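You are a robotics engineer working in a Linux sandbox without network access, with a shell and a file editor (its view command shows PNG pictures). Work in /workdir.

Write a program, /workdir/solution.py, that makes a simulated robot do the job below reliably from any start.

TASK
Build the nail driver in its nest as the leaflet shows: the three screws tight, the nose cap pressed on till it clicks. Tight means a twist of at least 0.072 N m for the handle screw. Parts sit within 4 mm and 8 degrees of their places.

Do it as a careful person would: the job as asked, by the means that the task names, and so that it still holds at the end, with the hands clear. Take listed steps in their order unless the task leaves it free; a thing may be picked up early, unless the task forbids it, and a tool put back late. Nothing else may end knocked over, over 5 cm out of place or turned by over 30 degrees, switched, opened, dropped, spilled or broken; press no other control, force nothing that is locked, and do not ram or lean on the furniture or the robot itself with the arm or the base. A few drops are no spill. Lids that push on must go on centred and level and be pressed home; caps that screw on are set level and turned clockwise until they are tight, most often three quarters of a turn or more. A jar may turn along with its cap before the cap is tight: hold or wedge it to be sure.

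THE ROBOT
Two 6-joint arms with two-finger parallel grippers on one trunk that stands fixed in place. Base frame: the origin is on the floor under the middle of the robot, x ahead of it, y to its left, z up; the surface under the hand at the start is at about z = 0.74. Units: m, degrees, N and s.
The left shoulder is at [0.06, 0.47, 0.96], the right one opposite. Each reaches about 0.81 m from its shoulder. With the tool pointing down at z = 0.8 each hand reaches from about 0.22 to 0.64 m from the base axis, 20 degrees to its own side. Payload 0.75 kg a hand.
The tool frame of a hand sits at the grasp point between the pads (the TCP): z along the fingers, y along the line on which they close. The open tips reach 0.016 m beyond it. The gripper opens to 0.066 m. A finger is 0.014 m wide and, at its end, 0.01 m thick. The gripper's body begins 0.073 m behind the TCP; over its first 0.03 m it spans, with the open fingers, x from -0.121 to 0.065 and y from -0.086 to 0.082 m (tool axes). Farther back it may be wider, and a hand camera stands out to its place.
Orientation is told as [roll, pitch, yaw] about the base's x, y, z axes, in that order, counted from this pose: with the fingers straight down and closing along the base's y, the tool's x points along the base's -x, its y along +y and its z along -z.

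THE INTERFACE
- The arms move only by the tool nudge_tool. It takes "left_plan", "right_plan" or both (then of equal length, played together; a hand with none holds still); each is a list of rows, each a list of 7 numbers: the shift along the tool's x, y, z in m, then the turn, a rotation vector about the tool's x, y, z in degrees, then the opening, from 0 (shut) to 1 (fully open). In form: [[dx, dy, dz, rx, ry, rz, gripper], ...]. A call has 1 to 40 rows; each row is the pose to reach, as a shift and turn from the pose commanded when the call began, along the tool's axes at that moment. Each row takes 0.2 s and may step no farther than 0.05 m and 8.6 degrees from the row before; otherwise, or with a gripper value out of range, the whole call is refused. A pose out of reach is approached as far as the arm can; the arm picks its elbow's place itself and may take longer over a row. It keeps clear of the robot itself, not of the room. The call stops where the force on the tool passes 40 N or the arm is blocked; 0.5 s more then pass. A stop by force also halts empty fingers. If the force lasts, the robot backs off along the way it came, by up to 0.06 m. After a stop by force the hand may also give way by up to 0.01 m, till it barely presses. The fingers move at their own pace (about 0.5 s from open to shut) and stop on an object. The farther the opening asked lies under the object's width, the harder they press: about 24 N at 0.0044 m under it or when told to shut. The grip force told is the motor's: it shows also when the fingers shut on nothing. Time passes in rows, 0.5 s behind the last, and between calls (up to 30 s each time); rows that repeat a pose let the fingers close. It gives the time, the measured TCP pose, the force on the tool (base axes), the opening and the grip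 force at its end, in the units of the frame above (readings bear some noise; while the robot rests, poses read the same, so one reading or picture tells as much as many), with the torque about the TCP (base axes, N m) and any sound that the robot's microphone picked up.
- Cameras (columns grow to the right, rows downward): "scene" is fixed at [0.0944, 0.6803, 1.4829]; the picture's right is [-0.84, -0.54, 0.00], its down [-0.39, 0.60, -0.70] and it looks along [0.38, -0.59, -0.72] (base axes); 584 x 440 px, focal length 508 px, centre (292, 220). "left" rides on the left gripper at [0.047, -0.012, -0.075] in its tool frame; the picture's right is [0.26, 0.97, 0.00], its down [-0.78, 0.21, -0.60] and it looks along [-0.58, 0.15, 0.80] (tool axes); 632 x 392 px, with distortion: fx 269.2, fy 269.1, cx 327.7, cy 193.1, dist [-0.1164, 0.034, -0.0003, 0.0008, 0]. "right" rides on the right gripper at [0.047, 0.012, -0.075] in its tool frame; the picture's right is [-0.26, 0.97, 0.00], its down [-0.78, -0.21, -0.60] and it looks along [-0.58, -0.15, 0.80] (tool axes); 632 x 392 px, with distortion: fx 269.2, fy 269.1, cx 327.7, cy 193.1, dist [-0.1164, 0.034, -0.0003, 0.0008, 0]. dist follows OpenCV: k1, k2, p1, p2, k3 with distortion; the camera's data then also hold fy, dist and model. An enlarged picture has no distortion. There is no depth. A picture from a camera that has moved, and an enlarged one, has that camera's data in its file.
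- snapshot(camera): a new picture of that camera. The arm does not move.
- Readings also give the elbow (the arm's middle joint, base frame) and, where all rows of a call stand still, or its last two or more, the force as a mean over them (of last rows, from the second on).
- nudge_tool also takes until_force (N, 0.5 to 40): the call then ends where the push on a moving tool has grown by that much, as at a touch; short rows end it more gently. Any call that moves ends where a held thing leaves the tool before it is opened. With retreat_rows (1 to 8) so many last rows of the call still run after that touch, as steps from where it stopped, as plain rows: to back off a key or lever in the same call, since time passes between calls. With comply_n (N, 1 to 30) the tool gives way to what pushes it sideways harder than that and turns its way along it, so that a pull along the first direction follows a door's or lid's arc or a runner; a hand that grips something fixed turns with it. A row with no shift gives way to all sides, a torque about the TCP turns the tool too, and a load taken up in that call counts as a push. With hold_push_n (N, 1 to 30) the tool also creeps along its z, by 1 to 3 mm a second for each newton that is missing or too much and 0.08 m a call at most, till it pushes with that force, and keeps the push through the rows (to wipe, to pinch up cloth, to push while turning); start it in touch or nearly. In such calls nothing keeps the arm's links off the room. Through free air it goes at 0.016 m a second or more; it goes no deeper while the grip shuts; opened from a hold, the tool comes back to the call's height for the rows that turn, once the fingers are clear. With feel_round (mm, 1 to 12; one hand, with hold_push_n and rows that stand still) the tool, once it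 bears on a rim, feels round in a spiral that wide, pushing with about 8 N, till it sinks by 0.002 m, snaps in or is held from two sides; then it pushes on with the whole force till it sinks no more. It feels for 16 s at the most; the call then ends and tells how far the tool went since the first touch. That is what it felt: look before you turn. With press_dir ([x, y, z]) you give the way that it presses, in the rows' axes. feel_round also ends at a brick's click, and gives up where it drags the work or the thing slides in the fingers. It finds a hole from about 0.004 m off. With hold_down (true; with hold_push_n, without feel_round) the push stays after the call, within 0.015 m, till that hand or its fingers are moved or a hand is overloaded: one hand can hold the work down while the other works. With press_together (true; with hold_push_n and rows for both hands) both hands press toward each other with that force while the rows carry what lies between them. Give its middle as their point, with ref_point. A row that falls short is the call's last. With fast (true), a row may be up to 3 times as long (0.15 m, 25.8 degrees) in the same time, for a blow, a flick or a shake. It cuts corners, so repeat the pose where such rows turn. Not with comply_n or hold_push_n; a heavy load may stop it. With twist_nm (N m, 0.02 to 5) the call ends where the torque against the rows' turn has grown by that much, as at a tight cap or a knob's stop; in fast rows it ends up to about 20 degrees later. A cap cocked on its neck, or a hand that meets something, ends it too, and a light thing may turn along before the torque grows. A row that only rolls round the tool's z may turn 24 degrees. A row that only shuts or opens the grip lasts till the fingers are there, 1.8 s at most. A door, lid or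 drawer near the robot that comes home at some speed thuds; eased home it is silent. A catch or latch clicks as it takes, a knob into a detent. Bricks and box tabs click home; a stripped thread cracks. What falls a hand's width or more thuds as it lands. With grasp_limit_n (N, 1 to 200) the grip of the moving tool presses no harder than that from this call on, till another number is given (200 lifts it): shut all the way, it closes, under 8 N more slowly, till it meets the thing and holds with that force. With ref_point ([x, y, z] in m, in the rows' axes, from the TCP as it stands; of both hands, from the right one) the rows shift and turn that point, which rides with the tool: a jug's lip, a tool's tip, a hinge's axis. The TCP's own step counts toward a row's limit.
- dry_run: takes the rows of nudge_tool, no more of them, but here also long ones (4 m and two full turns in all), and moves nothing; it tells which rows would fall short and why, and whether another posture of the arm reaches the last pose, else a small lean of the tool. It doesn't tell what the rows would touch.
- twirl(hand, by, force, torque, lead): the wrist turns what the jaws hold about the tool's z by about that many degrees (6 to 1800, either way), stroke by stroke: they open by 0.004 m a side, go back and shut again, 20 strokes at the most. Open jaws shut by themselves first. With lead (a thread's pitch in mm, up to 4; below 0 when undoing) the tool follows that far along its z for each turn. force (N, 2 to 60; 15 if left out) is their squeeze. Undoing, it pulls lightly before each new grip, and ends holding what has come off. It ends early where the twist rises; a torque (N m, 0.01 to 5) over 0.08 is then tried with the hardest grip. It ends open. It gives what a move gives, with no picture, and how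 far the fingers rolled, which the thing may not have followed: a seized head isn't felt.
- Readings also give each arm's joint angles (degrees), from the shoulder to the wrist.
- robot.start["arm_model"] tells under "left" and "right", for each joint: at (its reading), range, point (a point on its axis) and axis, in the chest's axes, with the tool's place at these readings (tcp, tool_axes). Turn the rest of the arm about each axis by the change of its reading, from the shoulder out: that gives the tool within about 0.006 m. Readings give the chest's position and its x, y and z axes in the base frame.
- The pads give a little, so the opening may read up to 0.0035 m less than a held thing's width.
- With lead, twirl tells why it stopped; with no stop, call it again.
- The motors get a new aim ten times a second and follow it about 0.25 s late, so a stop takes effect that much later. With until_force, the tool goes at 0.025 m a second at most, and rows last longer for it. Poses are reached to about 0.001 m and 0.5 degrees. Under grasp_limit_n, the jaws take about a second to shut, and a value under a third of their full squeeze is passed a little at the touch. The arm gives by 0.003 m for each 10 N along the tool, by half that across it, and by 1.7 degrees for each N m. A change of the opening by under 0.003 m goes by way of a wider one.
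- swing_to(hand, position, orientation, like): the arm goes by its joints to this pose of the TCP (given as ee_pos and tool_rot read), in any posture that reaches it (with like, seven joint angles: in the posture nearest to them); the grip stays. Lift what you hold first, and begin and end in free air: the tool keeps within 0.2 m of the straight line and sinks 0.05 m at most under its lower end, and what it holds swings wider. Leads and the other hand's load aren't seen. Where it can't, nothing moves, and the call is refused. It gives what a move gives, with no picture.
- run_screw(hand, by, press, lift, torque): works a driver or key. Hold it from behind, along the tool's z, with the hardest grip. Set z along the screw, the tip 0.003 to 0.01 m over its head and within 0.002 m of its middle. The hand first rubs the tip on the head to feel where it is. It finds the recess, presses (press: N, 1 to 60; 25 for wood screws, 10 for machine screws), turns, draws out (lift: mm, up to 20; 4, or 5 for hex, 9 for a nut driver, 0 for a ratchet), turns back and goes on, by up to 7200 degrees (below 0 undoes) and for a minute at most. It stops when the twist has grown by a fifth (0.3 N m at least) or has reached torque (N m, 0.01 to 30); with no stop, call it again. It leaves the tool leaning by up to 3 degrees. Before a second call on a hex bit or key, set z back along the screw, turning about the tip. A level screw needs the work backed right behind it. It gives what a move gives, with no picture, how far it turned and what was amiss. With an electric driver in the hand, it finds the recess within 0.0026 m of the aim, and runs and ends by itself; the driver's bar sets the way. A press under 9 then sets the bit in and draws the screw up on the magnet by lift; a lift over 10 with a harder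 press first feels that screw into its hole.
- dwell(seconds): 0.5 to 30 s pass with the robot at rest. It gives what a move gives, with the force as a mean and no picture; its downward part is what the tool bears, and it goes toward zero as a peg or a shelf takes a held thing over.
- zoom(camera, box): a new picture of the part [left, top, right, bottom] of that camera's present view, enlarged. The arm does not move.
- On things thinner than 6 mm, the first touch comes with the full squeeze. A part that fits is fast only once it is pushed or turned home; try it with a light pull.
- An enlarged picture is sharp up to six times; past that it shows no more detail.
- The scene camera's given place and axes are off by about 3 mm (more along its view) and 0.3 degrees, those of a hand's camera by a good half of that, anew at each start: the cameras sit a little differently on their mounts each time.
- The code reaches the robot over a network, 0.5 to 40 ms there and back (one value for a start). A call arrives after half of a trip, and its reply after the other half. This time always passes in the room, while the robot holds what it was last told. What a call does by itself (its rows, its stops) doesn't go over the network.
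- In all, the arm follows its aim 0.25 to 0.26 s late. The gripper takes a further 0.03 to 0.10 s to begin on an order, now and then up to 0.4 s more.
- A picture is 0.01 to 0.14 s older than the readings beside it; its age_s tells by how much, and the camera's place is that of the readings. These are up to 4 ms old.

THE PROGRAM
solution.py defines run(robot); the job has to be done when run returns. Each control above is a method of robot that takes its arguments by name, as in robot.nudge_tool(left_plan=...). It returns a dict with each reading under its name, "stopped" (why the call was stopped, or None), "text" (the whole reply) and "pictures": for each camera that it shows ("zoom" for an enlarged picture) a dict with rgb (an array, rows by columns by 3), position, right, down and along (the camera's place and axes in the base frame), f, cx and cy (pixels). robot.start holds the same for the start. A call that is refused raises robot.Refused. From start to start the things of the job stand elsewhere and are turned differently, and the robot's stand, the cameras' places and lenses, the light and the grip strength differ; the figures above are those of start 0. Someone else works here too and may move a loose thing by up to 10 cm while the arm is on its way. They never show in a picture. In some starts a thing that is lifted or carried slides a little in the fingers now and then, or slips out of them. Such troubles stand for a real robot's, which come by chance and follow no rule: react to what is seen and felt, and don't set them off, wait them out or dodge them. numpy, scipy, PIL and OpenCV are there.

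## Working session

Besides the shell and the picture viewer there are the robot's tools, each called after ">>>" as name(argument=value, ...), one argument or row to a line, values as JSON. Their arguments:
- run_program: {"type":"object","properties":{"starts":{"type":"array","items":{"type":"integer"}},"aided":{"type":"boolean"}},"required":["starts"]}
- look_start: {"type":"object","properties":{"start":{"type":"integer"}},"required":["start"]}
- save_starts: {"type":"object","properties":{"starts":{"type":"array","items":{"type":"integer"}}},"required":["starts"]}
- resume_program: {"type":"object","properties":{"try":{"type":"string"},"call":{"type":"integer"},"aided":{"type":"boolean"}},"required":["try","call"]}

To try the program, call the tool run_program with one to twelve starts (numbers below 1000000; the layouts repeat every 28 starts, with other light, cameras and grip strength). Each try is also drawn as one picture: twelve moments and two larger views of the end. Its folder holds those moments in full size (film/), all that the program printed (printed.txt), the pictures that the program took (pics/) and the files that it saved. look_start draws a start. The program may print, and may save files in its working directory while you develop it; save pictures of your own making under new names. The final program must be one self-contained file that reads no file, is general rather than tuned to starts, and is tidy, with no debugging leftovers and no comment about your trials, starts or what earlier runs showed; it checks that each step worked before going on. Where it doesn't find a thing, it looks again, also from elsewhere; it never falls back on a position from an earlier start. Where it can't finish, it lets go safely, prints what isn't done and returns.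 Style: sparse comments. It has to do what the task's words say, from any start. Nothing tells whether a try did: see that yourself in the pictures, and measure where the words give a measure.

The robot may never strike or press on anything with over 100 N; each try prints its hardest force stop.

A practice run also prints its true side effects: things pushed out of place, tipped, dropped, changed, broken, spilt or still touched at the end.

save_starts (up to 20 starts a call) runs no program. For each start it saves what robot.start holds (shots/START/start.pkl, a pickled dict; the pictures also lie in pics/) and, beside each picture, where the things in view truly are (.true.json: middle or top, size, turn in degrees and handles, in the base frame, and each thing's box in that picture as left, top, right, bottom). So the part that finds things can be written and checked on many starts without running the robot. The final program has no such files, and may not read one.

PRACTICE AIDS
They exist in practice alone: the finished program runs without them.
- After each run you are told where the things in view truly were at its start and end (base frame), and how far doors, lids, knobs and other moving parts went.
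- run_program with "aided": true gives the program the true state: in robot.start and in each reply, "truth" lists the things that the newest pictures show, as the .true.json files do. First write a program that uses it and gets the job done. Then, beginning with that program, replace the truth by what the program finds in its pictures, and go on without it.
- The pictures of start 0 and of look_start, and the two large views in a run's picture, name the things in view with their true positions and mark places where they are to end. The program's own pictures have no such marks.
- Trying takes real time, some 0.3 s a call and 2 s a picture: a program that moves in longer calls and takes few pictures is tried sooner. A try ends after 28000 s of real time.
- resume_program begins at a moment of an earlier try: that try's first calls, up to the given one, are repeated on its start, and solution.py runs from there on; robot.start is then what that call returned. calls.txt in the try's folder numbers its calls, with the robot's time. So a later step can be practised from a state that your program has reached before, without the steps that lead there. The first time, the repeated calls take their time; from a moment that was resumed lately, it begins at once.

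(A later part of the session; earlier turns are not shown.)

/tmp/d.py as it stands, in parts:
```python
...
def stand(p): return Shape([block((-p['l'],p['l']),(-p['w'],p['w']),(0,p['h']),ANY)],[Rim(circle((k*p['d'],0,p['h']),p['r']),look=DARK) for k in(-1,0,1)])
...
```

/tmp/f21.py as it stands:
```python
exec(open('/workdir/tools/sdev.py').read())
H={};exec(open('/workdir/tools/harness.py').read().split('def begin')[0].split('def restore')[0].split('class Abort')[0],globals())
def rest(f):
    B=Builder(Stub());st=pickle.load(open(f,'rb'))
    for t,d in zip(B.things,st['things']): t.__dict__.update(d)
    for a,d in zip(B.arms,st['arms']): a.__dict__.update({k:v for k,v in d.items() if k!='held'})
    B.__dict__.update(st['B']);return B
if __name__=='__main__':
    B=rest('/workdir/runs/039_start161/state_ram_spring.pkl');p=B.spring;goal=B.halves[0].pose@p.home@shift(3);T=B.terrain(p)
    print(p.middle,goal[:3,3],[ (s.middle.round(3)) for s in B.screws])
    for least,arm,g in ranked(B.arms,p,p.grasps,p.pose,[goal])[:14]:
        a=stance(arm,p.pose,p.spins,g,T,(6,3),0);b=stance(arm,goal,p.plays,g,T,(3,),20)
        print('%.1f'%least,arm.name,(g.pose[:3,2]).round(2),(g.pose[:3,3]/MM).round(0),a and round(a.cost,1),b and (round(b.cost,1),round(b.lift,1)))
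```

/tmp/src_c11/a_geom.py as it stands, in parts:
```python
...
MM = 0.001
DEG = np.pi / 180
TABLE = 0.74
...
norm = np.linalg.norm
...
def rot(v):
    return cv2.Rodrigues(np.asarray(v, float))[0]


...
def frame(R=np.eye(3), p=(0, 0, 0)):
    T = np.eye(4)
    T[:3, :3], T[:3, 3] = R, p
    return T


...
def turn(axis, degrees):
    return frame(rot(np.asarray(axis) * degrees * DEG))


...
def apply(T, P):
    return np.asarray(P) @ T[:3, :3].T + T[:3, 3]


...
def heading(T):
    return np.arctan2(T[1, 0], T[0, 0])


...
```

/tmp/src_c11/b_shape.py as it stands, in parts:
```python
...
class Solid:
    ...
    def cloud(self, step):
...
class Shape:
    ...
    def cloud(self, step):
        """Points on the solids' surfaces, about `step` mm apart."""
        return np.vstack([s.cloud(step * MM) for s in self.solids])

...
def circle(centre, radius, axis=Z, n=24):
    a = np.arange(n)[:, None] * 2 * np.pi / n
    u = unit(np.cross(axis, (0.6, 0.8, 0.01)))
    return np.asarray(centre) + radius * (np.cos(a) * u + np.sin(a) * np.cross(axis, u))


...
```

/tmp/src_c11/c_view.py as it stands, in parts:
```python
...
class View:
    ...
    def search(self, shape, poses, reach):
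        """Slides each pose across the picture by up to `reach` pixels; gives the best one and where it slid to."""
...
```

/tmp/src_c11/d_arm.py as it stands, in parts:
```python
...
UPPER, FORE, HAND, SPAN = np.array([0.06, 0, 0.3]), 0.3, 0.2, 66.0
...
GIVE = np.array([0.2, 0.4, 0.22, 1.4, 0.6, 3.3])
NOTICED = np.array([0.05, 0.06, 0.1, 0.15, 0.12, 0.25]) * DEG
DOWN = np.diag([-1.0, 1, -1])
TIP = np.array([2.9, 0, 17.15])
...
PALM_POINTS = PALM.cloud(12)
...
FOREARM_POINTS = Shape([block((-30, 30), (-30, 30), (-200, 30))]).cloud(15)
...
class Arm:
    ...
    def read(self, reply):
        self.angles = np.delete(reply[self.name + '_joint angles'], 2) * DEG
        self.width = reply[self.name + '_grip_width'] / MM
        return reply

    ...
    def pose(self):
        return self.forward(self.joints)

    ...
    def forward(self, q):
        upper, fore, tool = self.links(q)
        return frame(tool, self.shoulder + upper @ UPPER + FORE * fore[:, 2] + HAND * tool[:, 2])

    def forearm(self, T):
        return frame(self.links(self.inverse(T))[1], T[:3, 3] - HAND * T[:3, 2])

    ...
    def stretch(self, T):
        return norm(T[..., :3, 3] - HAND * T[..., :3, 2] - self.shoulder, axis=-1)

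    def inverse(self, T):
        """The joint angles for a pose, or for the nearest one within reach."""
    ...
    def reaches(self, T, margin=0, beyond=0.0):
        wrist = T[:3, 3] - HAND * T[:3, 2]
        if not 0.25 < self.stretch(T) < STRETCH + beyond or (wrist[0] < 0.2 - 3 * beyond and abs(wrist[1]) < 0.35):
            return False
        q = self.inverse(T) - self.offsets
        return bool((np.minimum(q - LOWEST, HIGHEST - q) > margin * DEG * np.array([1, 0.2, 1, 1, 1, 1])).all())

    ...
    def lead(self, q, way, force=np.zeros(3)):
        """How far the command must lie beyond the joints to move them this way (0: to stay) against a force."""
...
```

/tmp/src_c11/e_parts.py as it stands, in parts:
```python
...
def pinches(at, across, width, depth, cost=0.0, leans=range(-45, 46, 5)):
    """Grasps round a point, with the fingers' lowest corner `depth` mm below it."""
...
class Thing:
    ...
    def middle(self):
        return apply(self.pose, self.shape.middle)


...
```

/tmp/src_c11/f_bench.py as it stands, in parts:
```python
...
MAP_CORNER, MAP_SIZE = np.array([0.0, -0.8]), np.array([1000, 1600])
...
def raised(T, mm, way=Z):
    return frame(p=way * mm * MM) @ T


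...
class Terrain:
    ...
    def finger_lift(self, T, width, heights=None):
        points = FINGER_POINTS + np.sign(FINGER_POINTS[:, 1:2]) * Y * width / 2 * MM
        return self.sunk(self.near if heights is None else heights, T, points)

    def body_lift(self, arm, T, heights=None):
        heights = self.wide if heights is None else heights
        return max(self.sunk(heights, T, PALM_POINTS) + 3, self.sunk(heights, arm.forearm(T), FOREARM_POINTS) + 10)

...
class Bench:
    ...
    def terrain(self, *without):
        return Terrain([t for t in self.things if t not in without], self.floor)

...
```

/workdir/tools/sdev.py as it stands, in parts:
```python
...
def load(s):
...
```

```bash
cd /workdir && for s in 170 176 184 186 178 179 187 194 183 190; do grep -h "PLAN button (" runs/041_start$s/log.txt | head -1 | cut -c1-150; done; grep -n -A14 "PLAN button (" runs/041_start176/log.txt | head -24 | cut -c1-200
```

```text
339 1323s PLAN button ('left', 0.21, 6, 0.0, array([ 0.17,  0.  , -0.98]), array([ 0.17,  0.  , -0.98]))
394 1668s PLAN button ('left', 0.0, 6, 0.0, array([ 0.,  0., -1.]), array([ 0.,  0., -1.]))
401 1598s PLAN button ('left', 1.32, 6, 0.0, array([ 0.34,  0.  , -0.94]), array([ 0.34,  0.  , -0.94]))
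386 1482s PLAN button ('left', 0.0, 6, 0.0, array([ 0.,  0., -1.]), array([ 0.,  0., -1.]))
406 1556s PLAN button ('right', 0.16, 6, 0.0, array([-0.17,  0.  , -0.98]), array([-0.17,  0.  , -0.98]))
389 1487s PLAN button ('right', 0.37, 6, 0.0, array([-0.26,  0.  , -0.97]), array([-0.26,  0.  , -0.97]))
347 1368s PLAN button ('right', 0.16, 6, 0.0, array([-0.17,  0.  , -0.98]), array([-0.17,  0.  , -0.98]))
566 2243s PLAN button ('right', 0.17, 6, 0.0, array([ 0.09,  0.  , -1.  ]), array([ 0.09,  0.  , -1.  ]))
393 1561s PLAN button ('left', 0.65, 6, 0.0, array([-0.34,  0.  , -0.94]), array([-0.34,  0.  , -0.94]))
391 1525s PLAN button ('right', 0.69, 6, 0.0, array([ 0.34,  0.  , -0.94]), array([ 0.34,  0.  , -0.94]))
134:394 1668s PLAN button ('left', 0.0, 6, 0.0, array([ 0.,  0., -1.]), array([ 0.,  0., -1.]))
135-397 1687s sight button 0.65 [-0.3  -0.08 -0.34  0.01  0.01  0.11]
136-402 1699s pick miss [ 0.18 -0.22  0.79] width 18.5
137-404 1706s lifted [0.92] [-1.02 -0.11  1.96  0.03  2.42 -0.78]
138-408 1746s over right [0.82 0.6 ] [ 1.01 -0.29 -2.07  0.31  0.84 -0.48]
139-411 1760s align [-0.76 -0.57  0.24] [0.67 0.45] [ 0.27 -0.14 -0.26 -0.18  0.71 -0.35]
140-414 1777s align [0.36 1.5  0.19] [0.83 0.49] [-0.37  0.09  0.42 -0.37 -0.52  0.3 ]
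141-419 1797s align [0.15 0.06 0.83] [0.81 0.44] [-0.4   0.11  0.83  0.07  0.04 -0.04]
142-422 1812s step 1.5 [-1.44 -0.37 -1.45] high 1.4 1.5 [0.8  0.58] [ 0.39 -0.13 -0.81  0.11 -0.48 -0.04] T[8, 0, 10] t3 y-91.0
143-425 1828s step 1.5 [-1.94 -0.68 -1.82] high 1.5 2.1 [0.8  0.51] [ 0.22 -0.15 -0.44  0.42  0.4  -0.1 ] T[1, 1, 10] t3 y-91.0
144-428 1847s step 1.5 [-2.45 -0.62 -6.67] high 6.5 6.8 [0.8  0.55] [-0.02  0.07  0.13  0.08  0.01 -0.24] T[2, 1, 7] t3 y-91.0
145-431 1874s step 2.5 [-2.34 -0.12 -6.53] high 6.4 6.7 [0.55 0.49] [ 0.07  0.31 -0.46  0.04 -0.9   0.72] T[2, 1, 7] t5 y-92.0
146-434 1902s step 3.5 [-1.56 -0.87 -6.36] high 5.6 7.2 [0.81 0.55] [-0.69 -0.27  0.08  0.09 -3.84 -0.02] T[2, 2, 7] t7 y-91.0
147-437 1929s step None [-2.06 -0.33 -6.35] high 6.2 6.6 [0.84 0.54] [ 0.01 -0.04 -0.11 -0.06 -1.12  0.16] T[2, 0, 7] t4 y-91.0
148-442 1950s align [0.98 0.02 0.49] [0.87 0.43] [-0.34  0.39  1.48 -0.5  -7.04  0.63]
--
214:823 3726s PLAN button ('left', 0.0, 6, 0.0, array([ 0.,  0., -1.]), array([ 0.,  0., -1.]))
215-825 3734s sight button 0.66 [-0.77 -0.45  0.08  0.01 -0.04 -0.45]
216-828 3738s pick miss [-0.09 -0.05 -0.31] width 18.5
217-830 3742s lifted [0.72] [ 0.3  -0.03 -0.64 -0.4  -2.43 -1.18]
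218-834 3757s over right [0.7  0.47] [-0.01 -0.31 -0.75  1.32  2.16  0.5 ]
219-837 3763s align [0.83 0.25 0.8 ] [0.76 0.43] [ 0.06  0.08  0.54 -0.11 -1.94 -0.09]
220-842 3773s align [ 0.26  0.03 -0.07] [0.78 0.44] [ 0.29 -0.03 -0.16 -0.12  1.14  0.02]
221-845 3781s step 1.5 [1.34 1.95 0.09] high -0.3 0.1 [0.75 0.5 ] [-0.13  0.02 -0.28 -0.53 -1.15  0.02] T[6, -1, 9] t179 y-90.0
```

```bash
mkdir -p /tmp/q && cd /workdir && cat > /tmp/q/rubsim.py <<'EOF'
__name__='x'
exec(open('/tmp/f21.py').read())
def log(*a): pass
B=rest('/workdir/runs/041_start176/state_button.pkl')
rng=np.random.default_rng(1)
def jac(arm,q):
    p=lambda q: apply(arm.forward(q),TIP*MM)
    return np.array([(p(q+1e-5*e)-p(q))/1e-5 for e in np.eye(6)]).T
def aims_of(arm,path,q0,bearing):
    aims,way,anchor=[],np.zeros(6),q0
    for q in path:
        moved=abs(q-anchor)>NOTICED;way=np.where(moved,np.sign(q-anchor),way);anchor=np.where(moved,q,anchor)
        aims.append(q+arm.lead(q,way,bearing)-arm.lead(q,np.zeros(6)))
    return aims+aims[-1:]*2
def sim(arm,T0,path,bearing,mu,N=200):
    q0=arm.inverse(raised(T0,3));J=jac(arm,q0);Jp=np.linalg.pinv(J*np.array([1,1,1,.05,.05,.05]))*np.array([1,1,1,.05,.05,.05])[:,None]
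    aims=np.array(aims_of(arm,path,q0,bearing))-q0
    k=1/(GIVE*DEG);fr=(arm.lead(q0,np.ones(6))-arm.lead(q0,-np.ones(6)))/2
    fr=fr*(1+.1*rng.normal(size=(N,6)));sag=rng.normal(size=(N,6))*np.array([.03,.1,.06,.05,.05,.05])*DEG
    q=np.zeros((N,6));plane=-3*MM+rng.normal(size=N)*.6*MM;hole=rng.normal(size=(N,2))*1.0*MM
    got=np.zeros(N,bool);anchor=np.zeros((N,2));prev=np.zeros(6);Fs=[];dwell=np.zeros(N);tr_=[]
    for a in aims:
        for half in range(2):
            noise=(rng.normal(size=(N,3))*.5*MM)@Jp.T
            for s in range(50):
                aim=prev+(a-prev)*(half*50+s+1)/100+noise+sag
                p=q@J.T;n=np.maximum(plane-p[:,2],0)*8000
                t=(anchor-p[:,:2])*8000;m=norm(t,axis=1)+1e-9;t*=np.minimum(1,mu*n/m)[:,None];anchor=p[:,:2]+t/8000
                e=aim-q+np.c_[t,n]@J/k
                q+=np.sign(e)*np.maximum(abs(e)-fr,0)*0.002/0.07
                inside=(abs(p[:,0]-hole[:,0])<.8*MM)&(abs(p[:,1]-hole[:,1])<1.3*MM)&(n>0.1)
                dwell=np.where(inside,dwell+.002,0);got|=dwell>.1
        prev=a;Fs.append(n.mean());tr_.append(p[:,:2].copy())
    return got.mean(),np.mean(Fs[4:]),np.max(Fs),np.abs(np.array(tr_)).max(axis=0).mean(axis=0)/MM
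def spiral(arm,T,wrist,r0,r1,turns,n):
    path=[arm.inverse(raised(T,1.5)),arm.inverse(T)];w=T[:3,3]-HAND*T[:3,2];r=apply(T,TIP*MM)-w
    for t in np.linspace(0,1,n):
        p=rot(Z*t*turns*2*np.pi)@X*(r0+(r1-r0)*t)*MM
        path.append(arm.inverse(frame(p=w)@frame(rot(np.cross(Z,p)/r[2]))@frame(p=-w)@T if wrist else frame(p=p)@T))
    return path
for lean in (0,20,-20):
    arm=B.left;arm.learned*=0;arm.load=0
    p=apply(B.halves[0].pose,np.array([45,-40,24])*MM)
    T0=frame(rot(X*lean*DEG)@DOWN);T0[:3,3]=p-T0[:3,:3]@TIP*MM
    print('lean',lean,'stretch %.3f'%arm.stretch(T0))
    for mu in (.5,1.):
      for wrist in (1,0):
        for F,deep,r1 in ((1.2,1,4.5),(0.6,.5,3.5),(0.6,.5,4.5),(2,1,5.5)):
            r=sim(arm,T0,spiral(arm,raised(T0,-deep),wrist,1,r1,3.4,34),-F*Z,mu)
            print(' mu',mu,'wrist',wrist,'F',F,'r',r1,'got %.2f Fmean %.1f Fmax %.1f'%r[:3],r[3].round(1))
EOF
time python3 /tmp/q/rubsim.py
```

```text
lean 0 stretch 0.507
 mu 0.5 wrist 1 F 1.2 r 4.5 got 0.99 Fmean 2.7 Fmax 3.3 [3.2 3.8]
 mu 0.5 wrist 1 F 0.6 r 3.5 got 0.94 Fmean 1.8 Fmax 2.2 [2.7 3.2]
 mu 0.5 wrist 1 F 0.6 r 4.5 got 0.94 Fmean 1.8 Fmax 2.4 [3.5 3.9]
 mu 0.5 wrist 1 F 2 r 5.5 got 0.99 Fmean 3.5 Fmax 4.1 [3.6 4.4]
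 mu 0.5 wrist 0 F 1.2 r 4.5 got 0.98 Fmean 1.6 Fmax 2.1 [3.7 4. ]
 mu 0.5 wrist 0 F 0.6 r 3.5 got 0.90 Fmean 0.8 Fmax 1.1 [3.3 3.6]
 mu 0.5 wrist 0 F 0.6 r 4.5 got 0.92 Fmean 0.9 Fmax 1.2 [4.1 4.2]
 mu 0.5 wrist 0 F 2 r 5.5 got 0.98 Fmean 2.4 Fmax 3.2 [4.3 4.6]
 mu 1.0 wrist 1 F 1.2 r 4.5 got 0.86 Fmean 3.0 Fmax 3.6 [1.9 2.7]
 mu 1.0 wrist 1 F 0.6 r 3.5 got 0.83 Fmean 1.9 Fmax 2.4 [1.9 2.5]
 mu 1.0 wrist 1 F 0.6 r 4.5 got 0.89 Fmean 2.0 Fmax 2.5 [2.6 3.3]
 mu 1.0 wrist 1 F 2 r 5.5 got 0.86 Fmean 4.1 Fmax 5.1 [2.2 2.8]
 mu 1.0 wrist 0 F 1.2 r 4.5 got 0.91 Fmean 1.9 Fmax 3.2 [3.  3.2]
 mu 1.0 wrist 0 F 0.6 r 3.5 got 0.88 Fmean 0.9 Fmax 1.5 [3.  3.2]
 mu 1.0 wrist 0 F 0.6 r 4.5 got 0.88 Fmean 1.0 Fmax 1.6 [3.7 3.8]
 mu 1.0 wrist 0 F 2 r 5.5 got 0.92 Fmean 2.8 Fmax 4.5 [2.9 3.7]
lean 20 stretch 0.566
 mu 0.5 wrist 1 F 1.2 r 4.5 got 0.81 Fmean 4.2 Fmax 10.6 [3. 3.]
 mu 0.5 wrist 1 F 0.6 r 3.5 got 0.82 Fmean 3.1 Fmax 8.1 [2.7 2.4]
 mu 0.5 wrist 1 F 0.6 r 4.5 got 0.80 Fmean 3.6 Fmax 10.1 [3.4 3.2]
 mu 0.5 wrist 1 F 2 r 5.5 got 0.86 Fmean 5.1 Fmax 12.8 [3.3 3.9]
 mu 0.5 wrist 0 F 1.2 r 4.5 got 0.97 Fmean 1.7 Fmax 2.1 [3.6 3.9]
 mu 0.5 wrist 0 F 0.6 r 3.5 got 0.92 Fmean 0.9 Fmax 1.1 [3.2 3.3]
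 mu 0.5 wrist 0 F 0.6 r 4.5 got 0.89 Fmean 0.9 Fmax 1.1 [3.9 4.1]
 mu 0.5 wrist 0 F 2 r 5.5 got 0.99 Fmean 2.4 Fmax 3.1 [3.8 4.7]
 mu 1.0 wrist 1 F 1.2 r 4.5 got 0.73 Fmean 3.2 Fmax 7.9 [2.6 2.9]
 mu 1.0 wrist 1 F 0.6 r 3.5 got 0.72 Fmean 2.3 Fmax 6.0 [2.5 2.2]
 mu 1.0 wrist 1 F 0.6 r 4.5 got 0.74 Fmean 2.7 Fmax 7.6 [3.2 3.1]
 mu 1.0 wrist 1 F 2 r 5.5 got 0.76 Fmean 4.1 Fmax 9.5 [2.8 3.8]
 mu 1.0 wrist 0 F 1.2 r 4.5 got 0.92 Fmean 1.7 Fmax 2.6 [2.8 3.3]
 mu 1.0 wrist 0 F 0.6 r 3.5 got 0.89 Fmean 1.0 Fmax 1.7 [2.8 2.9]
 mu 1.0 wrist 0 F 0.6 r 4.5 got 0.91 Fmean 1.0 Fmax 1.6 [3.5 3.8]
 mu 1.0 wrist 0 F 2 r 5.5 got 0.93 Fmean 2.6 Fmax 3.8 [2.7 3.8]
lean -20 stretch 0.451
 mu 0.5 wrist 1 F 1.2 r 4.5 got 0.87 Fmean 4.4 Fmax 9.1 [3.4 4. ]
 mu 0.5 wrist 1 F 0.6 r 3.5 got 0.87 Fmean 3.3 Fmax 7.2 [3.  3.1]
 mu 0.5 wrist 1 F 0.6 r 4.5 got 0.86 Fmean 3.6 Fmax 8.3 [4.  4.1]
 mu 0.5 wrist 1 F 2 r 5.5 got 0.86 Fmean 5.3 Fmax 10.4 [3.7 4.7]
 mu 0.5 wrist 0 F 1.2 r 4.5 got 0.99 Fmean 1.6 Fmax 2.2 [3.9 4.4]
 mu 0.5 wrist 0 F 0.6 r 3.5 got 0.92 Fmean 0.8 Fmax 1.1 [3.5 3.6]
 mu 0.5 wrist 0 F 0.6 r 4.5 got 0.88 Fmean 0.8 Fmax 1.2 [4.2 4.4]
 mu 0.5 wrist 0 F 2 r 5.5 got 1.00 Fmean 2.4 Fmax 3.2 [4.4 5. ]
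 mu 1.0 wrist 1 F 1.2 r 4.5 got 0.81 Fmean 3.9 Fmax 7.8 [2.5 4. ]
 mu 1.0 wrist 1 F 0.6 r 3.5 got 0.72 Fmean 2.7 Fmax 5.5 [2.5 3.1]
 mu 1.0 wrist 1 F 0.6 r 4.5 got 0.80 Fmean 3.0 Fmax 6.2 [3.4 4.1]
 mu 1.0 wrist 1 F 2 r 5.5 got 0.80 Fmean 5.4 Fmax 11.0 [2.2 4.3]
 mu 1.0 wrist 0 F 1.2 r 4.5 got 0.96 Fmean 1.9 Fmax 3.4 [3.1 3.7]
 mu 1.0 wrist 0 F 0.6 r 3.5 got 0.86 Fmean 1.0 Fmax 1.9 [3.1 3.2]
 mu 1.0 wrist 0 F 0.6 r 4.5 got 0.87 Fmean 1.0 Fmax 1.8 [4.  4.3]
 mu 1.0 wrist 0 F 2 r 5.5 got 0.93 Fmean 2.9 Fmax 5.1 [3.3 4.3]
real	0m40.946s
user	0m40.608s
sys	0m0.160s
```

```bash
cd /workdir && cat > /tmp/q/steps.py <<'EOF'
import re,glob,collections
S=collections.defaultdict(list)
for f in sorted(glob.glob('/workdir/runs/041_*/log.txt'))+sorted(glob.glob('/workdir/runs/039_*/log.txt')):
    part=None;seq=[]
    for l in open(f):
        m=re.search(r"PLAN ([a-z ]+) \(",l)
        if m: part=m[1];seq=[]
        m=re.search(r"step \S+ \[([^\]]+)\] high (\S+) (\S+)",l)
        if m: seq.append((*[float(v) for v in m[1].split()][:2],float(m[3])))
        m=re.search(r"arrived (\w+) (\S+)",l)
        if m: S[part].append((f.split('/')[3][2]+'_'+f.split('/')[3][9:],m[1][0],m[2],len(seq),seq[-3:]))
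for p in ('buffer','ram','ram spring','button spring','tube','screw','cap'):
    print(p)
    k={'buffer':3,'screw':2}.get(p,1)
    print('  ',' | '.join('%s %s n%d %s'%(a[2:],c if c!='0.0' else '',n,' '.join('%.0f,%.0f,%.1f'%s for s in q[-k:])) for a,b,c,n,q in S[p] if a[0]=='1' or p in('buffer','button spring')))
EOF
python3 /tmp/q/steps.py
```

```text
buffer
   168 7.5 n3 1,-0,1.3 0,-1,3.1 3,-2,4.2 | 170 3.1 n3 1,-0,1.1 -1,-1,0.1 -0,-1,-0.2 | 176 5.7 n3 -1,0,0.1 -1,-1,-0.6 -1,-1,0.6 | 178 4.5 n3 0,0,-0.8 -0,-1,0.1 0,-1,0.7 | 179 3.0 n3 -1,1,0.7 -1,0,-1.5 -0,-1,1.8 | 183 3.0 n3 0,-0,0.5 -1,-1,0.3 -0,-0,-1.0 | 184 3.0 n3 1,1,-1.6 -1,1,2.4 -0,0,-0.2 | 186 4.2 n3 -0,-0,-1.4 -1,0,-1.2 -1,0,-0.0 | 187 5.2 n3 0,0,-0.6 -0,0,-1.0 -0,-0,0.6 | 189 3.6 n3 1,1,-0.8 -1,-2,2.9 -0,-0,-1.3 | 190 6.8 n3 -0,1,2.3 0,-1,2.6 0,-1,2.5 | 194 3.7 n3 -0,-0,-1.1 -1,-1,0.5 0,0,1.9 | 140 6.3 n3 -1,0,-1.5 -1,0,-1.8 -1,0,-0.5 | 142 3.8 n3 -1,0,-0.8 -1,-2,-0.7 -0,0,-2.2 | 143 7.4 n3 1,0,1.1 -1,0,1.0 -1,0,1.1 | 147 4.7 n3 -1,0,-1.1 -1,0,-0.4 -0,-0,0.7 | 151 3.3 n3 -0,0,0.0 -1,1,0.2 -1,0,0.6 | 153 7.3 n3 -1,-1,-0.1 -1,-0,-1.1 -1,-1,-2.1 | 156 3.0 n3 1,1,-1.3 -1,0,2.9 -1,-0,0.1 | 158 4.4 n3 0,0,-0.9 -1,-1,-1.7 -1,-1,0.0 | 161 4.3 n3 2,2,-0.3 -1,1,-0.2 -0,2,1.5 | 162 6.5 n3 1,0,1.2 -1,0,1.5 -1,-0,2.0 | 166 4.6 n3 1,0,2.0 -1,-0,-2.4 0,-0,2.5
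ram
   170 4.6 n1 -1,0,-0.5 | 176 4.0 n1 -0,-0,1.3 | 178 4.0 n1 -3,-1,-2.7 | 179 4.0 n1 3,0,1.4 | 183 5.8 n1 -2,-2,1.8 | 184 4.0 n1 -2,1,4.1 | 186 4.0 n1 1,1,1.3 | 187 5.8 n1 0,-2,3.5 | 189 5.2 n1 -1,0,-1.0 | 190 4.0 n1 -1,0,1.4 | 194 4.0 n1 1,1,2.0
ram spring
   170 6.7 n1 -2,0,-0.7 | 176 7.4 n1 -1,-1,3.5 | 178 5.3 n1 1,-1,0.1 | 179 5.2 n1 1,-1,-0.2 | 183 7.2 n1 -3,0,-2.4 | 184 4.4 n1 4,1,-1.8 | 186 5.4 n1 -1,0,0.7 | 187 7.0 n1 0,0,-1.2 | 189 4.9 n2 -0,0,0.7 | 190 6.4 n1 1,-0,-0.2 | 194 4.0 n1 1,1,1.2
button spring
   170 5.0 n1 0,-1,1.5 | 176 5.1 n1 0,0,2.0 | 178 2.6 n1 -1,1,-1.3 | 179 5.0 n1 -0,0,0.4 | 183 7.4 n1 1,-1,-0.9 | 184 2.8 n1 -1,-1,-1.4 | 186 3.4 n1 -1,-0,-0.3 | 187 5.0 n1 0,0,-3.5 | 190 4.3 n1 -1,2,1.5 | 194 5.0 n1 -0,0,-1.5 | 143 6.5 n1 1,1,0.3 | 147 4.4 n1 -2,1,-2.9 | 153 4.7 n1 -0,0,-2.1
tube
   168  n1 -0,0,0.0 | 170  n1 0,-1,1.9 | 176  n1 0,-0,0.4 | 178  n1 1,-0,1.3 | 179  n2 0,0,1.8 | 183  n1 1,0,-0.1 | 184  n1 0,0,0.5 | 186  n1 0,1,2.7 | 187  n1 1,0,2.0 | 189  n1 -0,-0,1.7 | 190  n1 -0,0,2.0 | 194  n1 1,-1,3.2
screw
   170 4.0 n2 -1,0,-2.9 1,-0,-1.8 | 170 4.0 n3 -0,0,-1.3 -2,0,-2.7 | 176 3.7 n2 -0,-0,0.2 -0,-0,1.5 | 176 4.0 n2 0,0,0.7 -1,-0,-2.1 | 176 4.0 n2 0,-0,0.4 -1,0,-1.5 | 178 4.0 n2 -0,0,1.2 0,1,-2.0 | 178 4.0 n2 -2,1,-2.1 -0,-0,1.0 | 178 4.0 n2 0,0,-0.5 1,2,0.3 | 179 4.0 n2 -2,0,-1.8 2,-1,-0.5 | 179 4.0 n2 1,1,-1.3 0,1,-1.6 | 179 4.0 n2 -0,-1,-0.9 1,0,-2.1 | 183 4.0 n2 -0,-1,1.8 -0,1,1.4 | 183 4.0 n2 -1,-0,2.5 -3,-1,2.3 | 186 4.0 n4 0,-0,-3.1 1,-1,-1.4 | 187 4.0 n2 0,1,-2.5 0,1,-2.9 | 187 4.0 n3 -0,-1,-0.2 -0,-1,-0.1 | 187 4.0 n2 1,-1,0.2 -0,-0,0.1 | 190 4.0 n2 -0,0,-1.6 0,1,-0.7 | 190 4.0 n2 0,0,-0.9 -3,2,2.4 | 194 4.0 n2 -0,0,-1.8 -2,-0,-1.6 | 194 4.0 n2 -0,0,-0.3 0,-0,1.1 | 194 4.0 n2 0,-1,2.1 -1,1,0.2
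cap
   178  n1 -2,-0,1.9 | 179  n1 2,-0,-1.6 | 187  n1 -0,-0,0.6 | 194  n1 1,-1,-0.4
```

```bash
cd /workdir && grep -n -A26 "CHECKPOINT button_spring" runs/041_start189/log.txt | cut -c1-190; for s in runs/*_start{21,49,77,105,133,161,189}; do [ -f $s/log.txt ] && echo $s $(grep -c "PLAN screw" $s/log.txt) $(grep "ASIDE screw" $s/log.txt | cut -c1-80); done
```

```text
114:405 1696s CHECKPOINT button_spring cpu 153 {'swing_to': 3, 'nudge_tool': 1189, 'zoom': 254}
115-405 1712s stopover 1.2 0.1 2.2
116-405 1712s ASIDE button spring 0 ('right', array([238.48, -86.64,  -1.5 ]))
117-408 1738s sight button spring 0.47 [-3.82 -1.2   3.7  -0.05  0.42 -0.45]
118-421 1768s pick miss [-1.13 -0.88  0.72] width 7.8
119-423 1777s lifted [0.82] [-0.79  0.09 -0.98  0.03 -0.53 -0.11]
120-425 1793s set down [0.79] [-0.67 -0.13 -0.08 -0.09 -0.11 -0.12]
121-428 1805s set down [-0.29 -0.56 -0.68]
122-430 1810s TRUTH [([0.373, -0.077, 0.761], 88, 117.0)]
123-430 1810s FIND button spring [379.03 -72.02 744.5 ]
124-436 1837s inspect button spring [379.03 -72.02 755.  ] 3 0.64 (array([378.37, -72.53, 744.5 ]), array([0., 0., 1.]))
125-436 1839s PLAN button spring ('left', 1.64, 6, 2.0, array([ 0.17,  0.26, -0.95]), array([ 0.17,  0.  , -0.98]))
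126-439 1864s sight button spring 0.73 [-1.35 -0.41  0.15  0.01 -0.02  1.31]
127-446 1881s pick miss [-0.11  0.63  1.03] width 0.1
128-448 1886s LOST button spring Lost  [([0.375, -0.073, 0.744], 90, 107.0)]
129-448 1886s FIND button spring [378.37 -72.53 744.5 ]
130-455 1926s inspect button spring [378.37 -72.53 755.  ] 3 0.27 (array([395.46, -97.36, 744.5 ]), array([0., 0., 1.]))
131-472 1981s inspect button spring [452.  -14.  749.6] 0 0.00 False
132-478 2017s inspect button spring [484.   -8.  749.6] 3 0.16 (array([503.3 , -21.77, 749.6 ]), array([0., 0., 1.]))
133-485 2062s inspect button spring [500.  152.  749.6] 3 0.27 (array([496.76, 143.59, 749.6 ]), array([0., 0., 1.]))
134-491 2099s inspect button spring [496.  176.  749.6] 3 0.21 (array([497.24, 157.92, 749.6 ]), array([0., 0., 1.]))
135-497 2136s inspect button spring [366.  118.  749.6] 3 0.11 (array([348.94, 132.76, 749.6 ]), array([0., 0., 1.]))
136-504 2185s inspect button spring [ 390.  -102.   744.5] 3 0.65 (array([ 390.72, -103.55,  744.5 ]), array([0., 0., 1.]))
137-504 2238s ASIDE button spring 0 None
138-504 2242s PLAN button spring None
139-504 2242s Traceback (most recent call last):
140-  File "solution.py", line 2249, in run
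runs/030_start77 0
runs/031_start77 0
runs/035_start105 0
runs/039_start161 0
runs/040_start189 0
runs/041_start189 0
```

```bash
cd /workdir && cat > /tmp/q/s15.py <<'EOF'
__name__='x'
exec(open('/tmp/f21.py').read())
def log(*a): pass
B=rest('/workdir/runs/041_start183/state_screw2.pkl')
p=[s for s in B.screws if not s.fitted][0];T=B.terrain(p)
print(p.middle,'rack',B.rack.pose[:3,3],heading(B.rack.pose)/DEG,'nest',B.nest.pose[:3,3],'leaf',B.leaflet.pose[:3,3],'stand',B.stand.pose[:3,3])
for lean in range(-70,71,5):
  out=[]
  for g in pinches((0,0,1),Y,9,4,0,[lean])[:1]:
    for arm in B.arms:
        tools=p.pose@p.spins@g.pose
        for k,t in enumerate(tools):
            if arm.stretch(t)<.598 and arm.reaches(t,2):
                out.append((max(T.body_lift(arm,t),T.finger_lift(t,21)),arm.name[0],k*5,arm.stretch(t),arm.stretch(raised(t,45)),T.body_lift(arm,t,T.near)))
  out.sort();print(lean,len(out),[('%.0f %s %d %.3f %.3f near %.0f'%o) for o in out[:3]])
im=np.uint8(np.clip((T.exact-TABLE)/.12*255,0,255))[150:900,300:1100]
im=cv2.cvtColor(im,cv2.COLOR_GRAY2BGR);c=np.int32((p.middle[:2]-MAP_CORNER)/MM)-(150,300);cv2.circle(im,(int(c[1]),int(c[0])),5,(0,0,255),-1)
cv2.imwrite('/tmp/q/m.png',im[::-1,::-1])
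EOF
python3 /tmp/q/s15.py
```

```text
[ 0.73 -0.22  0.75] rack [ 0.52 -0.32  0.75] -59.94691775125729 nest [0.47 0.16 0.75] leaf [0.72 0.13 0.74] stand [ 0.36 -0.19  0.74]
-70 10 ['146 r 355 0.551 0.543 near 142', '147 r 50 0.556 0.548 near 142', '150 r 0 0.541 0.534 near 139']
-65 12 ['136 r 355 0.554 0.547 near 132', '137 r 50 0.558 0.552 near 132', '139 r 0 0.545 0.538 near 125']
-60 8 ['123 r 50 0.563 0.558 near 114', '126 r 355 0.558 0.553 near 118', '127 r 0 0.550 0.545 near 52']
-55 7 ['113 r 50 0.569 0.565 near 68', '113 r 355 0.565 0.561 near 37', '113 r 0 0.557 0.554 near 42']
-50 9 ['99 r 355 0.573 0.571 near 27', '101 r 0 0.566 0.564 near 33', '101 r 45 0.569 0.567 near 68']
-45 12 ['27 r 355 0.583 0.582 near 17', '60 r 50 0.587 0.585 near 56', '85 r 45 0.580 0.578 near 55']
-40 9 ['67 r 0 0.589 0.589 near 7', '73 r 40 0.586 0.586 near 59', '115 r 5 0.584 0.584 near 58']
-35 0 []
-30 0 []
-25 0 []
-20 0 []
-15 0 []
-10 0 []
-5 0 []
0 0 []
5 0 []
10 0 []
15 0 []
20 0 []
25 0 []
30 0 []
35 2 ['139 r 190 0.591 0.591 near 134', '139 r 195 0.589 0.589 near 139']
40 8 ['77 r 180 0.585 0.585 near 29', '136 r 225 0.588 0.587 near 50', '148 r 220 0.582 0.582 near 135']
45 10 ['90 r 175 0.580 0.579 near 24', '93 r 230 0.584 0.582 near 58', '95 r 180 0.573 0.572 near 42']
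50 9 ['108 r 180 0.563 0.561 near 55', '108 r 175 0.571 0.568 near 36', '108 r 230 0.574 0.572 near 66']
55 7 ['117 r 175 0.563 0.559 near 111', '122 r 230 0.567 0.563 near 71', '122 r 180 0.555 0.551 near 68']
60 8 ['132 r 230 0.561 0.556 near 127', '132 r 175 0.557 0.551 near 127', '134 r 180 0.548 0.543 near 116']
65 12 ['143 r 175 0.553 0.546 near 137', '144 r 230 0.557 0.551 near 137', '145 r 180 0.544 0.537 near 134']
70 11 ['153 r 175 0.550 0.542 near 148', '153 r 230 0.555 0.547 near 148', '155 r 180 0.541 0.533 near 148']
```

View /tmp/q/m.png

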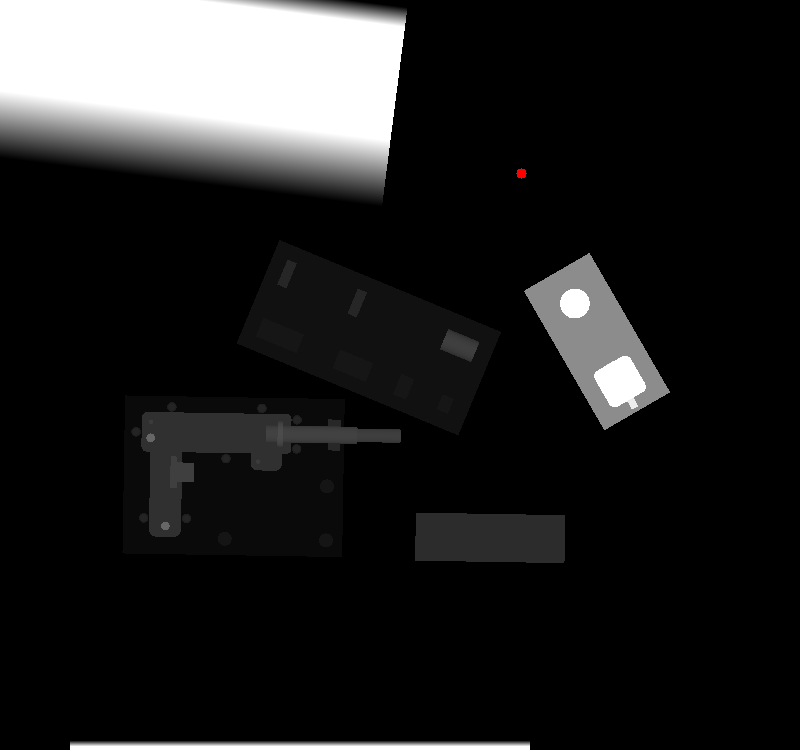

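```bash
cd /workdir && ls shots/15/pics/ runs/041_start183 | head -20; python3 - <<'EOF'
import json,glob
for f in glob.glob('/workdir/shots/15/pics/*scene*.true.json'):
    d=json.load(open(f)); d=d if isinstance(d,list) else d.get('things',d)
    for t in d: print(t['name'],t.get('centre') or t.get('top'),t.get('yaw'),t.get('size'))
EOF
```

```text
runs/041_start183:
calls.txt
film
film.png
log.txt
pics
printed.txt
solution.py
state_buffer.pkl
state_button.pkl
state_button_spring.pkl
state_drilled_half.pkl
state_end.pkl
state_looked.pkl
state_pegged_half.pkl
state_ram.pkl
state_ram_spring.pkl
state_screw0.pkl
state_screw1.pkl
state_screw2.pkl
pegged handle half [0.423, 0.319, 0.751] -87.0 [0.15, 0.125, 0.022]
collared nail tube [0.599, -0.035, 0.762] -21.0 [0.026, 0.026, 0.135]
brass ram [0.559, 0.025, 0.757] -22.0 [0.018, 0.018, 0.053]
ram spring [0.532, -0.045, 0.757] -22.0 [0.018, 0.018, 0.036]
nylon buffer [0.511, -0.096, 0.759] -22.0 [0.022, 0.022, 0.014]
release button [0.585, 0.162, 0.747] -23.0 [0.024, 0.032, 0.014]
button spring [0.495, -0.138, 0.752] -22.0 [0.009, 0.009, 0.016]
drilled handle half [0.602, 0.312, 0.749] 1.0 [0.15, 0.125, 0.017]
handle screw [0.362, -0.067, 0.754] -51.0 [0.009, 0.009, 0.029]
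handle screw [0.387, 0.219, 0.754] 100.0 [0.009, 0.009, 0.029]
handle screw [0.727, -0.21, 0.754] 65.0 [0.009, 0.009, 0.029]
chrome nose cap [0.554, -0.151, 0.759] -21.0 [0.022, 0.022, 0.034]
screw stand [0.362, -0.185, 0.751] -90.0 [0.15, 0.048, 0.022]
electric cross screwdriver [0.52, -0.314, 0.899] -58.0 [0.042, 0.042, 0.134]
rusty striker [0.442, 0.68, 0.792] -90.0 [0.016, 0.016, 0.092]
cross screwdriver [0.597, -0.267, 0.837] -58.0 [0.031, 0.027, 0.183]
```

```bash
cd /workdir && cat > /tmp/q/s15.py <<'EOF'
__name__='x'
exec(open('/tmp/f21.py').read())
def log(*a): pass
B=rest('/workdir/runs/041_start183/state_screw2.pkl')
p=[s for s in B.screws if not s.fitted][0];T=B.terrain(p);arm=B.right
tall=cKDTree(np.vstack([apply(t.pose,t.shape.cloud(3)) for t in (B.rack,B.driver)]))
for lean in (-45,-50,-55,-60,-65,45,50,55):
  g=pinches((0,0,1),Y,9,4,0,[lean])[0]
  for s in range(-30,6,5):
    t=p.pose@turn(Z,s+(180 if lean>0 else 0))@g.pose
    if arm.stretch(t)>.61: continue
    P=apply(t,PALM_POINTS);F=apply(arm.forearm(t),FOREARM_POINTS)
    print(lean,s,'st %.3f'%arm.stretch(t),arm.reaches(t,2),'table %.0f'%((P[:,2].min()-TABLE)/MM),'palm gap %.0f'%(tall.query(P)[0].min()/MM),'fore gap %.0f'%(tall.query(F)[0].min()/MM),'lift w %.0f n %.0f'%(T.body_lift(arm,t),T.body_lift(arm,t,T.near)),(arm.inverse(t)/DEG).round(0))
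EOF
python3 /tmp/q/s15.py
```

```text
-45 -20 st 0.609 False table 42 palm gap 2 fore gap 47 lift w 104 n 92 [ 30.  75.  26. -42.  55.  68.]
-45 -15 st 0.600 False table 42 palm gap 3 fore gap 40 lift w 98 n 86 [ 29.  74.  28. -40.  50.  64.]
-45 -10 st 0.591 False table 42 palm gap 1 fore gap 32 lift w 95 n -6 [ 28.  70.  37. -41.  43.  62.]
-45 -5 st 0.583 True table 42 palm gap 1 fore gap 23 lift w 27 n 17 [ 27.  67.  43. -40.  37.  58.]
-45 0 st 0.577 True table 42 palm gap 1 fore gap 14 lift w 85 n 24 [ 26.  65.  47. -37.  32.  52.]
-45 5 st 0.572 True table 42 palm gap 0 fore gap 3 lift w 129 n 77 [ 25.  63.  50. -33.  27.  45.]
-50 -20 st 0.602 False table 33 palm gap 1 fore gap 55 lift w 116 n 103 [ 31.  76.  26. -49.  53.  74.]
-50 -15 st 0.591 False table 33 palm gap 3 fore gap 48 lift w 112 n 104 [ 30.  71.  37. -51.  45.  74.]
-50 -10 st 0.582 True table 33 palm gap 1 fore gap 39 lift w 104 n 1 [ 29.  68.  44. -52.  38.  73.]
-50 -5 st 0.573 True table 33 palm gap 1 fore gap 30 lift w 99 n 27 [ 28.  65.  49. -53.  32.  71.]
-50 0 st 0.566 True table 33 palm gap 1 fore gap 19 lift w 101 n 33 [ 26.  63.  53. -52.  26.  68.]
-50 5 st 0.560 True table 33 palm gap 0 fore gap 8 lift w 140 n 94 [ 25.  62.  56. -50.  21.  62.]
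-55 -25 st 0.608 False table 24 palm gap 2 fore gap 69 lift w 131 n 8 [ 33.  78.  26. -57.  56.  83.]
-55 -20 st 0.596 False table 24 palm gap 1 fore gap 62 lift w 124 n 118 [ 32.  75.  32. -58.  50.  83.]
-55 -15 st 0.585 False table 24 palm gap 1 fore gap 55 lift w 123 n 114 [ 31.  70.  42. -62.  43.  85.]
-55 -10 st 0.574 True table 24 palm gap 1 fore gap 46 lift w 120 n 112 [ 30.  67.  49. -65.  36.  86.]
-55 -5 st 0.565 True table 24 palm gap 1 fore gap 35 lift w 113 n 37 [ 28.  65.  54. -68.  30.  87.]
-55 0 st 0.557 True table 24 palm gap 1 fore gap 24 lift w 113 n 42 [ 27.  63.  58. -71.  24.  87.]
-55 5 st 0.551 True table 24 palm gap 0 fore gap 12 lift w 152 n 110 [ 26.  61.  61. -74.  18.  86.]
-60 -25 st 0.605 False table 15 palm gap 1 fore gap 76 lift w 138 n 15 [ 33.  79.  26. -64.  56.  89.]
-60 -20 st 0.592 False table 15 palm gap 1 fore gap 67 lift w 135 n 127 [ 33.  74.  36. -68.  49.  92.]
-60 -15 st 0.579 False table 15 palm gap 1 fore gap 56 lift w 132 n 128 [ 31.  70.  45. -73.  42.  96.]
-60 -10 st 0.568 True table 15 palm gap 0 fore gap 46 lift w 131 n 122 [ 30.  67.  52. -78.  36.  99.]
-60 -5 st 0.558 True table 15 palm gap 0 fore gap 37 lift w 126 n 118 [ 29.  65.  57. -84.  30. 102.]
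-60 0 st 0.550 True table 15 palm gap 0 fore gap 28 lift w 127 n 52 [ 28.  63.  61. -91.  24. 106.]
-60 5 st 0.543 True table 15 palm gap 0 fore gap 15 lift w 163 n 124 [  26.   61.   64. -100.   19.  112.]
-65 -25 st 0.603 False table 6 palm gap 1 fore gap 78 lift w 145 n 22 [ 34.  81.  26. -71.  56.  94.]
-65 -20 st 0.589 False table 6 palm gap 1 fore gap 67 lift w 145 n 138 [ 33.  75.  39. -77.  49. 100.]
-65 -15 st 0.576 False table 6 palm gap 0 fore gap 55 lift w 140 n 138 [ 32.  71.  48. -83.  43. 105.]
-65 -10 st 0.564 True table 6 palm gap 1 fore gap 43 lift w 140 n 135 [ 31.  68.  54. -90.  37. 110.]
-65 -5 st 0.554 True table 6 palm gap 0 fore gap 30 lift w 136 n 132 [ 30.  65.  59. -98.  32. 116.]
-65 0 st 0.545 True table 6 palm gap 0 fore gap 18 lift w 139 n 125 [  28.   63.   63. -107.   27.  122.]
-65 5 st 0.538 True table 6 palm gap 1 fore gap 13 lift w 173 n 137 [  26.   62.   66. -119.   23.  131.]
45 -20 st 0.607 False table 27 palm gap 1 fore gap 50 lift w 111 n 98 [  30.   76.   26.  -42.   55. -111.]
45 -15 st 0.597 False table 27 palm gap 1 fore gap 42 lift w 107 n 99 [  29.   73.   31.  -42.   49. -114.]
45 -10 st 0.588 False table 27 palm gap 1 fore gap 34 lift w 99 n 12 [  28.   69.   39.  -42.   42. -116.]
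45 -5 st 0.580 True table 27 palm gap 1 fore gap 25 lift w 90 n 24 [  27.   66.   45.  -41.   36. -120.]
45 0 st 0.573 True table 27 palm gap 0 fore gap 15 lift w 95 n 42 [  26.   64.   49.  -39.   31. -126.]
45 5 st 0.568 True table 27 palm gap 0 fore gap 4 lift w 160 n 85 [  25.   63.   52.  -35.   26. -133.]
50 -20 st 0.600 False table 14 palm gap 1 fore gap 57 lift w 123 n 112 [  31.   76.   27.  -50.   52. -105.]
50 -15 st 0.589 False table 14 palm gap 0 fore gap 50 lift w 118 n 108 [  30.   71.   38.  -52.   44. -104.]
50 -10 st 0.579 True table 14 palm gap 1 fore gap 41 lift w 115 n 104 [  29.   67.   45.  -54.   38. -105.]
50 -5 st 0.571 True table 14 palm gap 1 fore gap 31 lift w 108 n 36 [  28.   65.   51.  -54.   32. -107.]
50 0 st 0.563 True table 14 palm gap 1 fore gap 20 lift w 108 n 55 [  27.   63.   55.  -54.   26. -110.]
50 5 st 0.557 True table 14 palm gap 0 fore gap 9 lift w 173 n 103 [  25.   62.   58.  -52.   20. -115.]
55 -25 st 0.607 False table 1 palm gap 1 fore gap 71 lift w 135 n 31 [ 33.  78.  26. -57.  56. -96.]
55 -20 st 0.595 False table 1 palm gap 1 fore gap 64 lift w 135 n 124 [ 32.  75.  34. -59.  50. -96.]
55 -15 st 0.583 False table 1 palm gap 1 fore gap 56 lift w 131 n 124 [ 31.  70.  43. -63.  42. -93.]
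55 -10 st 0.572 True table 1 palm gap 0 fore gap 47 lift w 126 n 117 [ 30.  67.  50. -66.  36. -92.]
55 -5 st 0.563 True table 1 palm gap 0 fore gap 37 lift w 117 n 111 [ 29.  64.  55. -70.  30. -91.]
55 0 st 0.555 True table 1 palm gap 0 fore gap 25 lift w 122 n 68 [ 27.  63.  59. -74.  24. -91.]
55 5 st 0.548 True table 1 palm gap 0 fore gap 13 lift w 188 n 116 [ 26.  61.  62. -78.  18. -90.]
```

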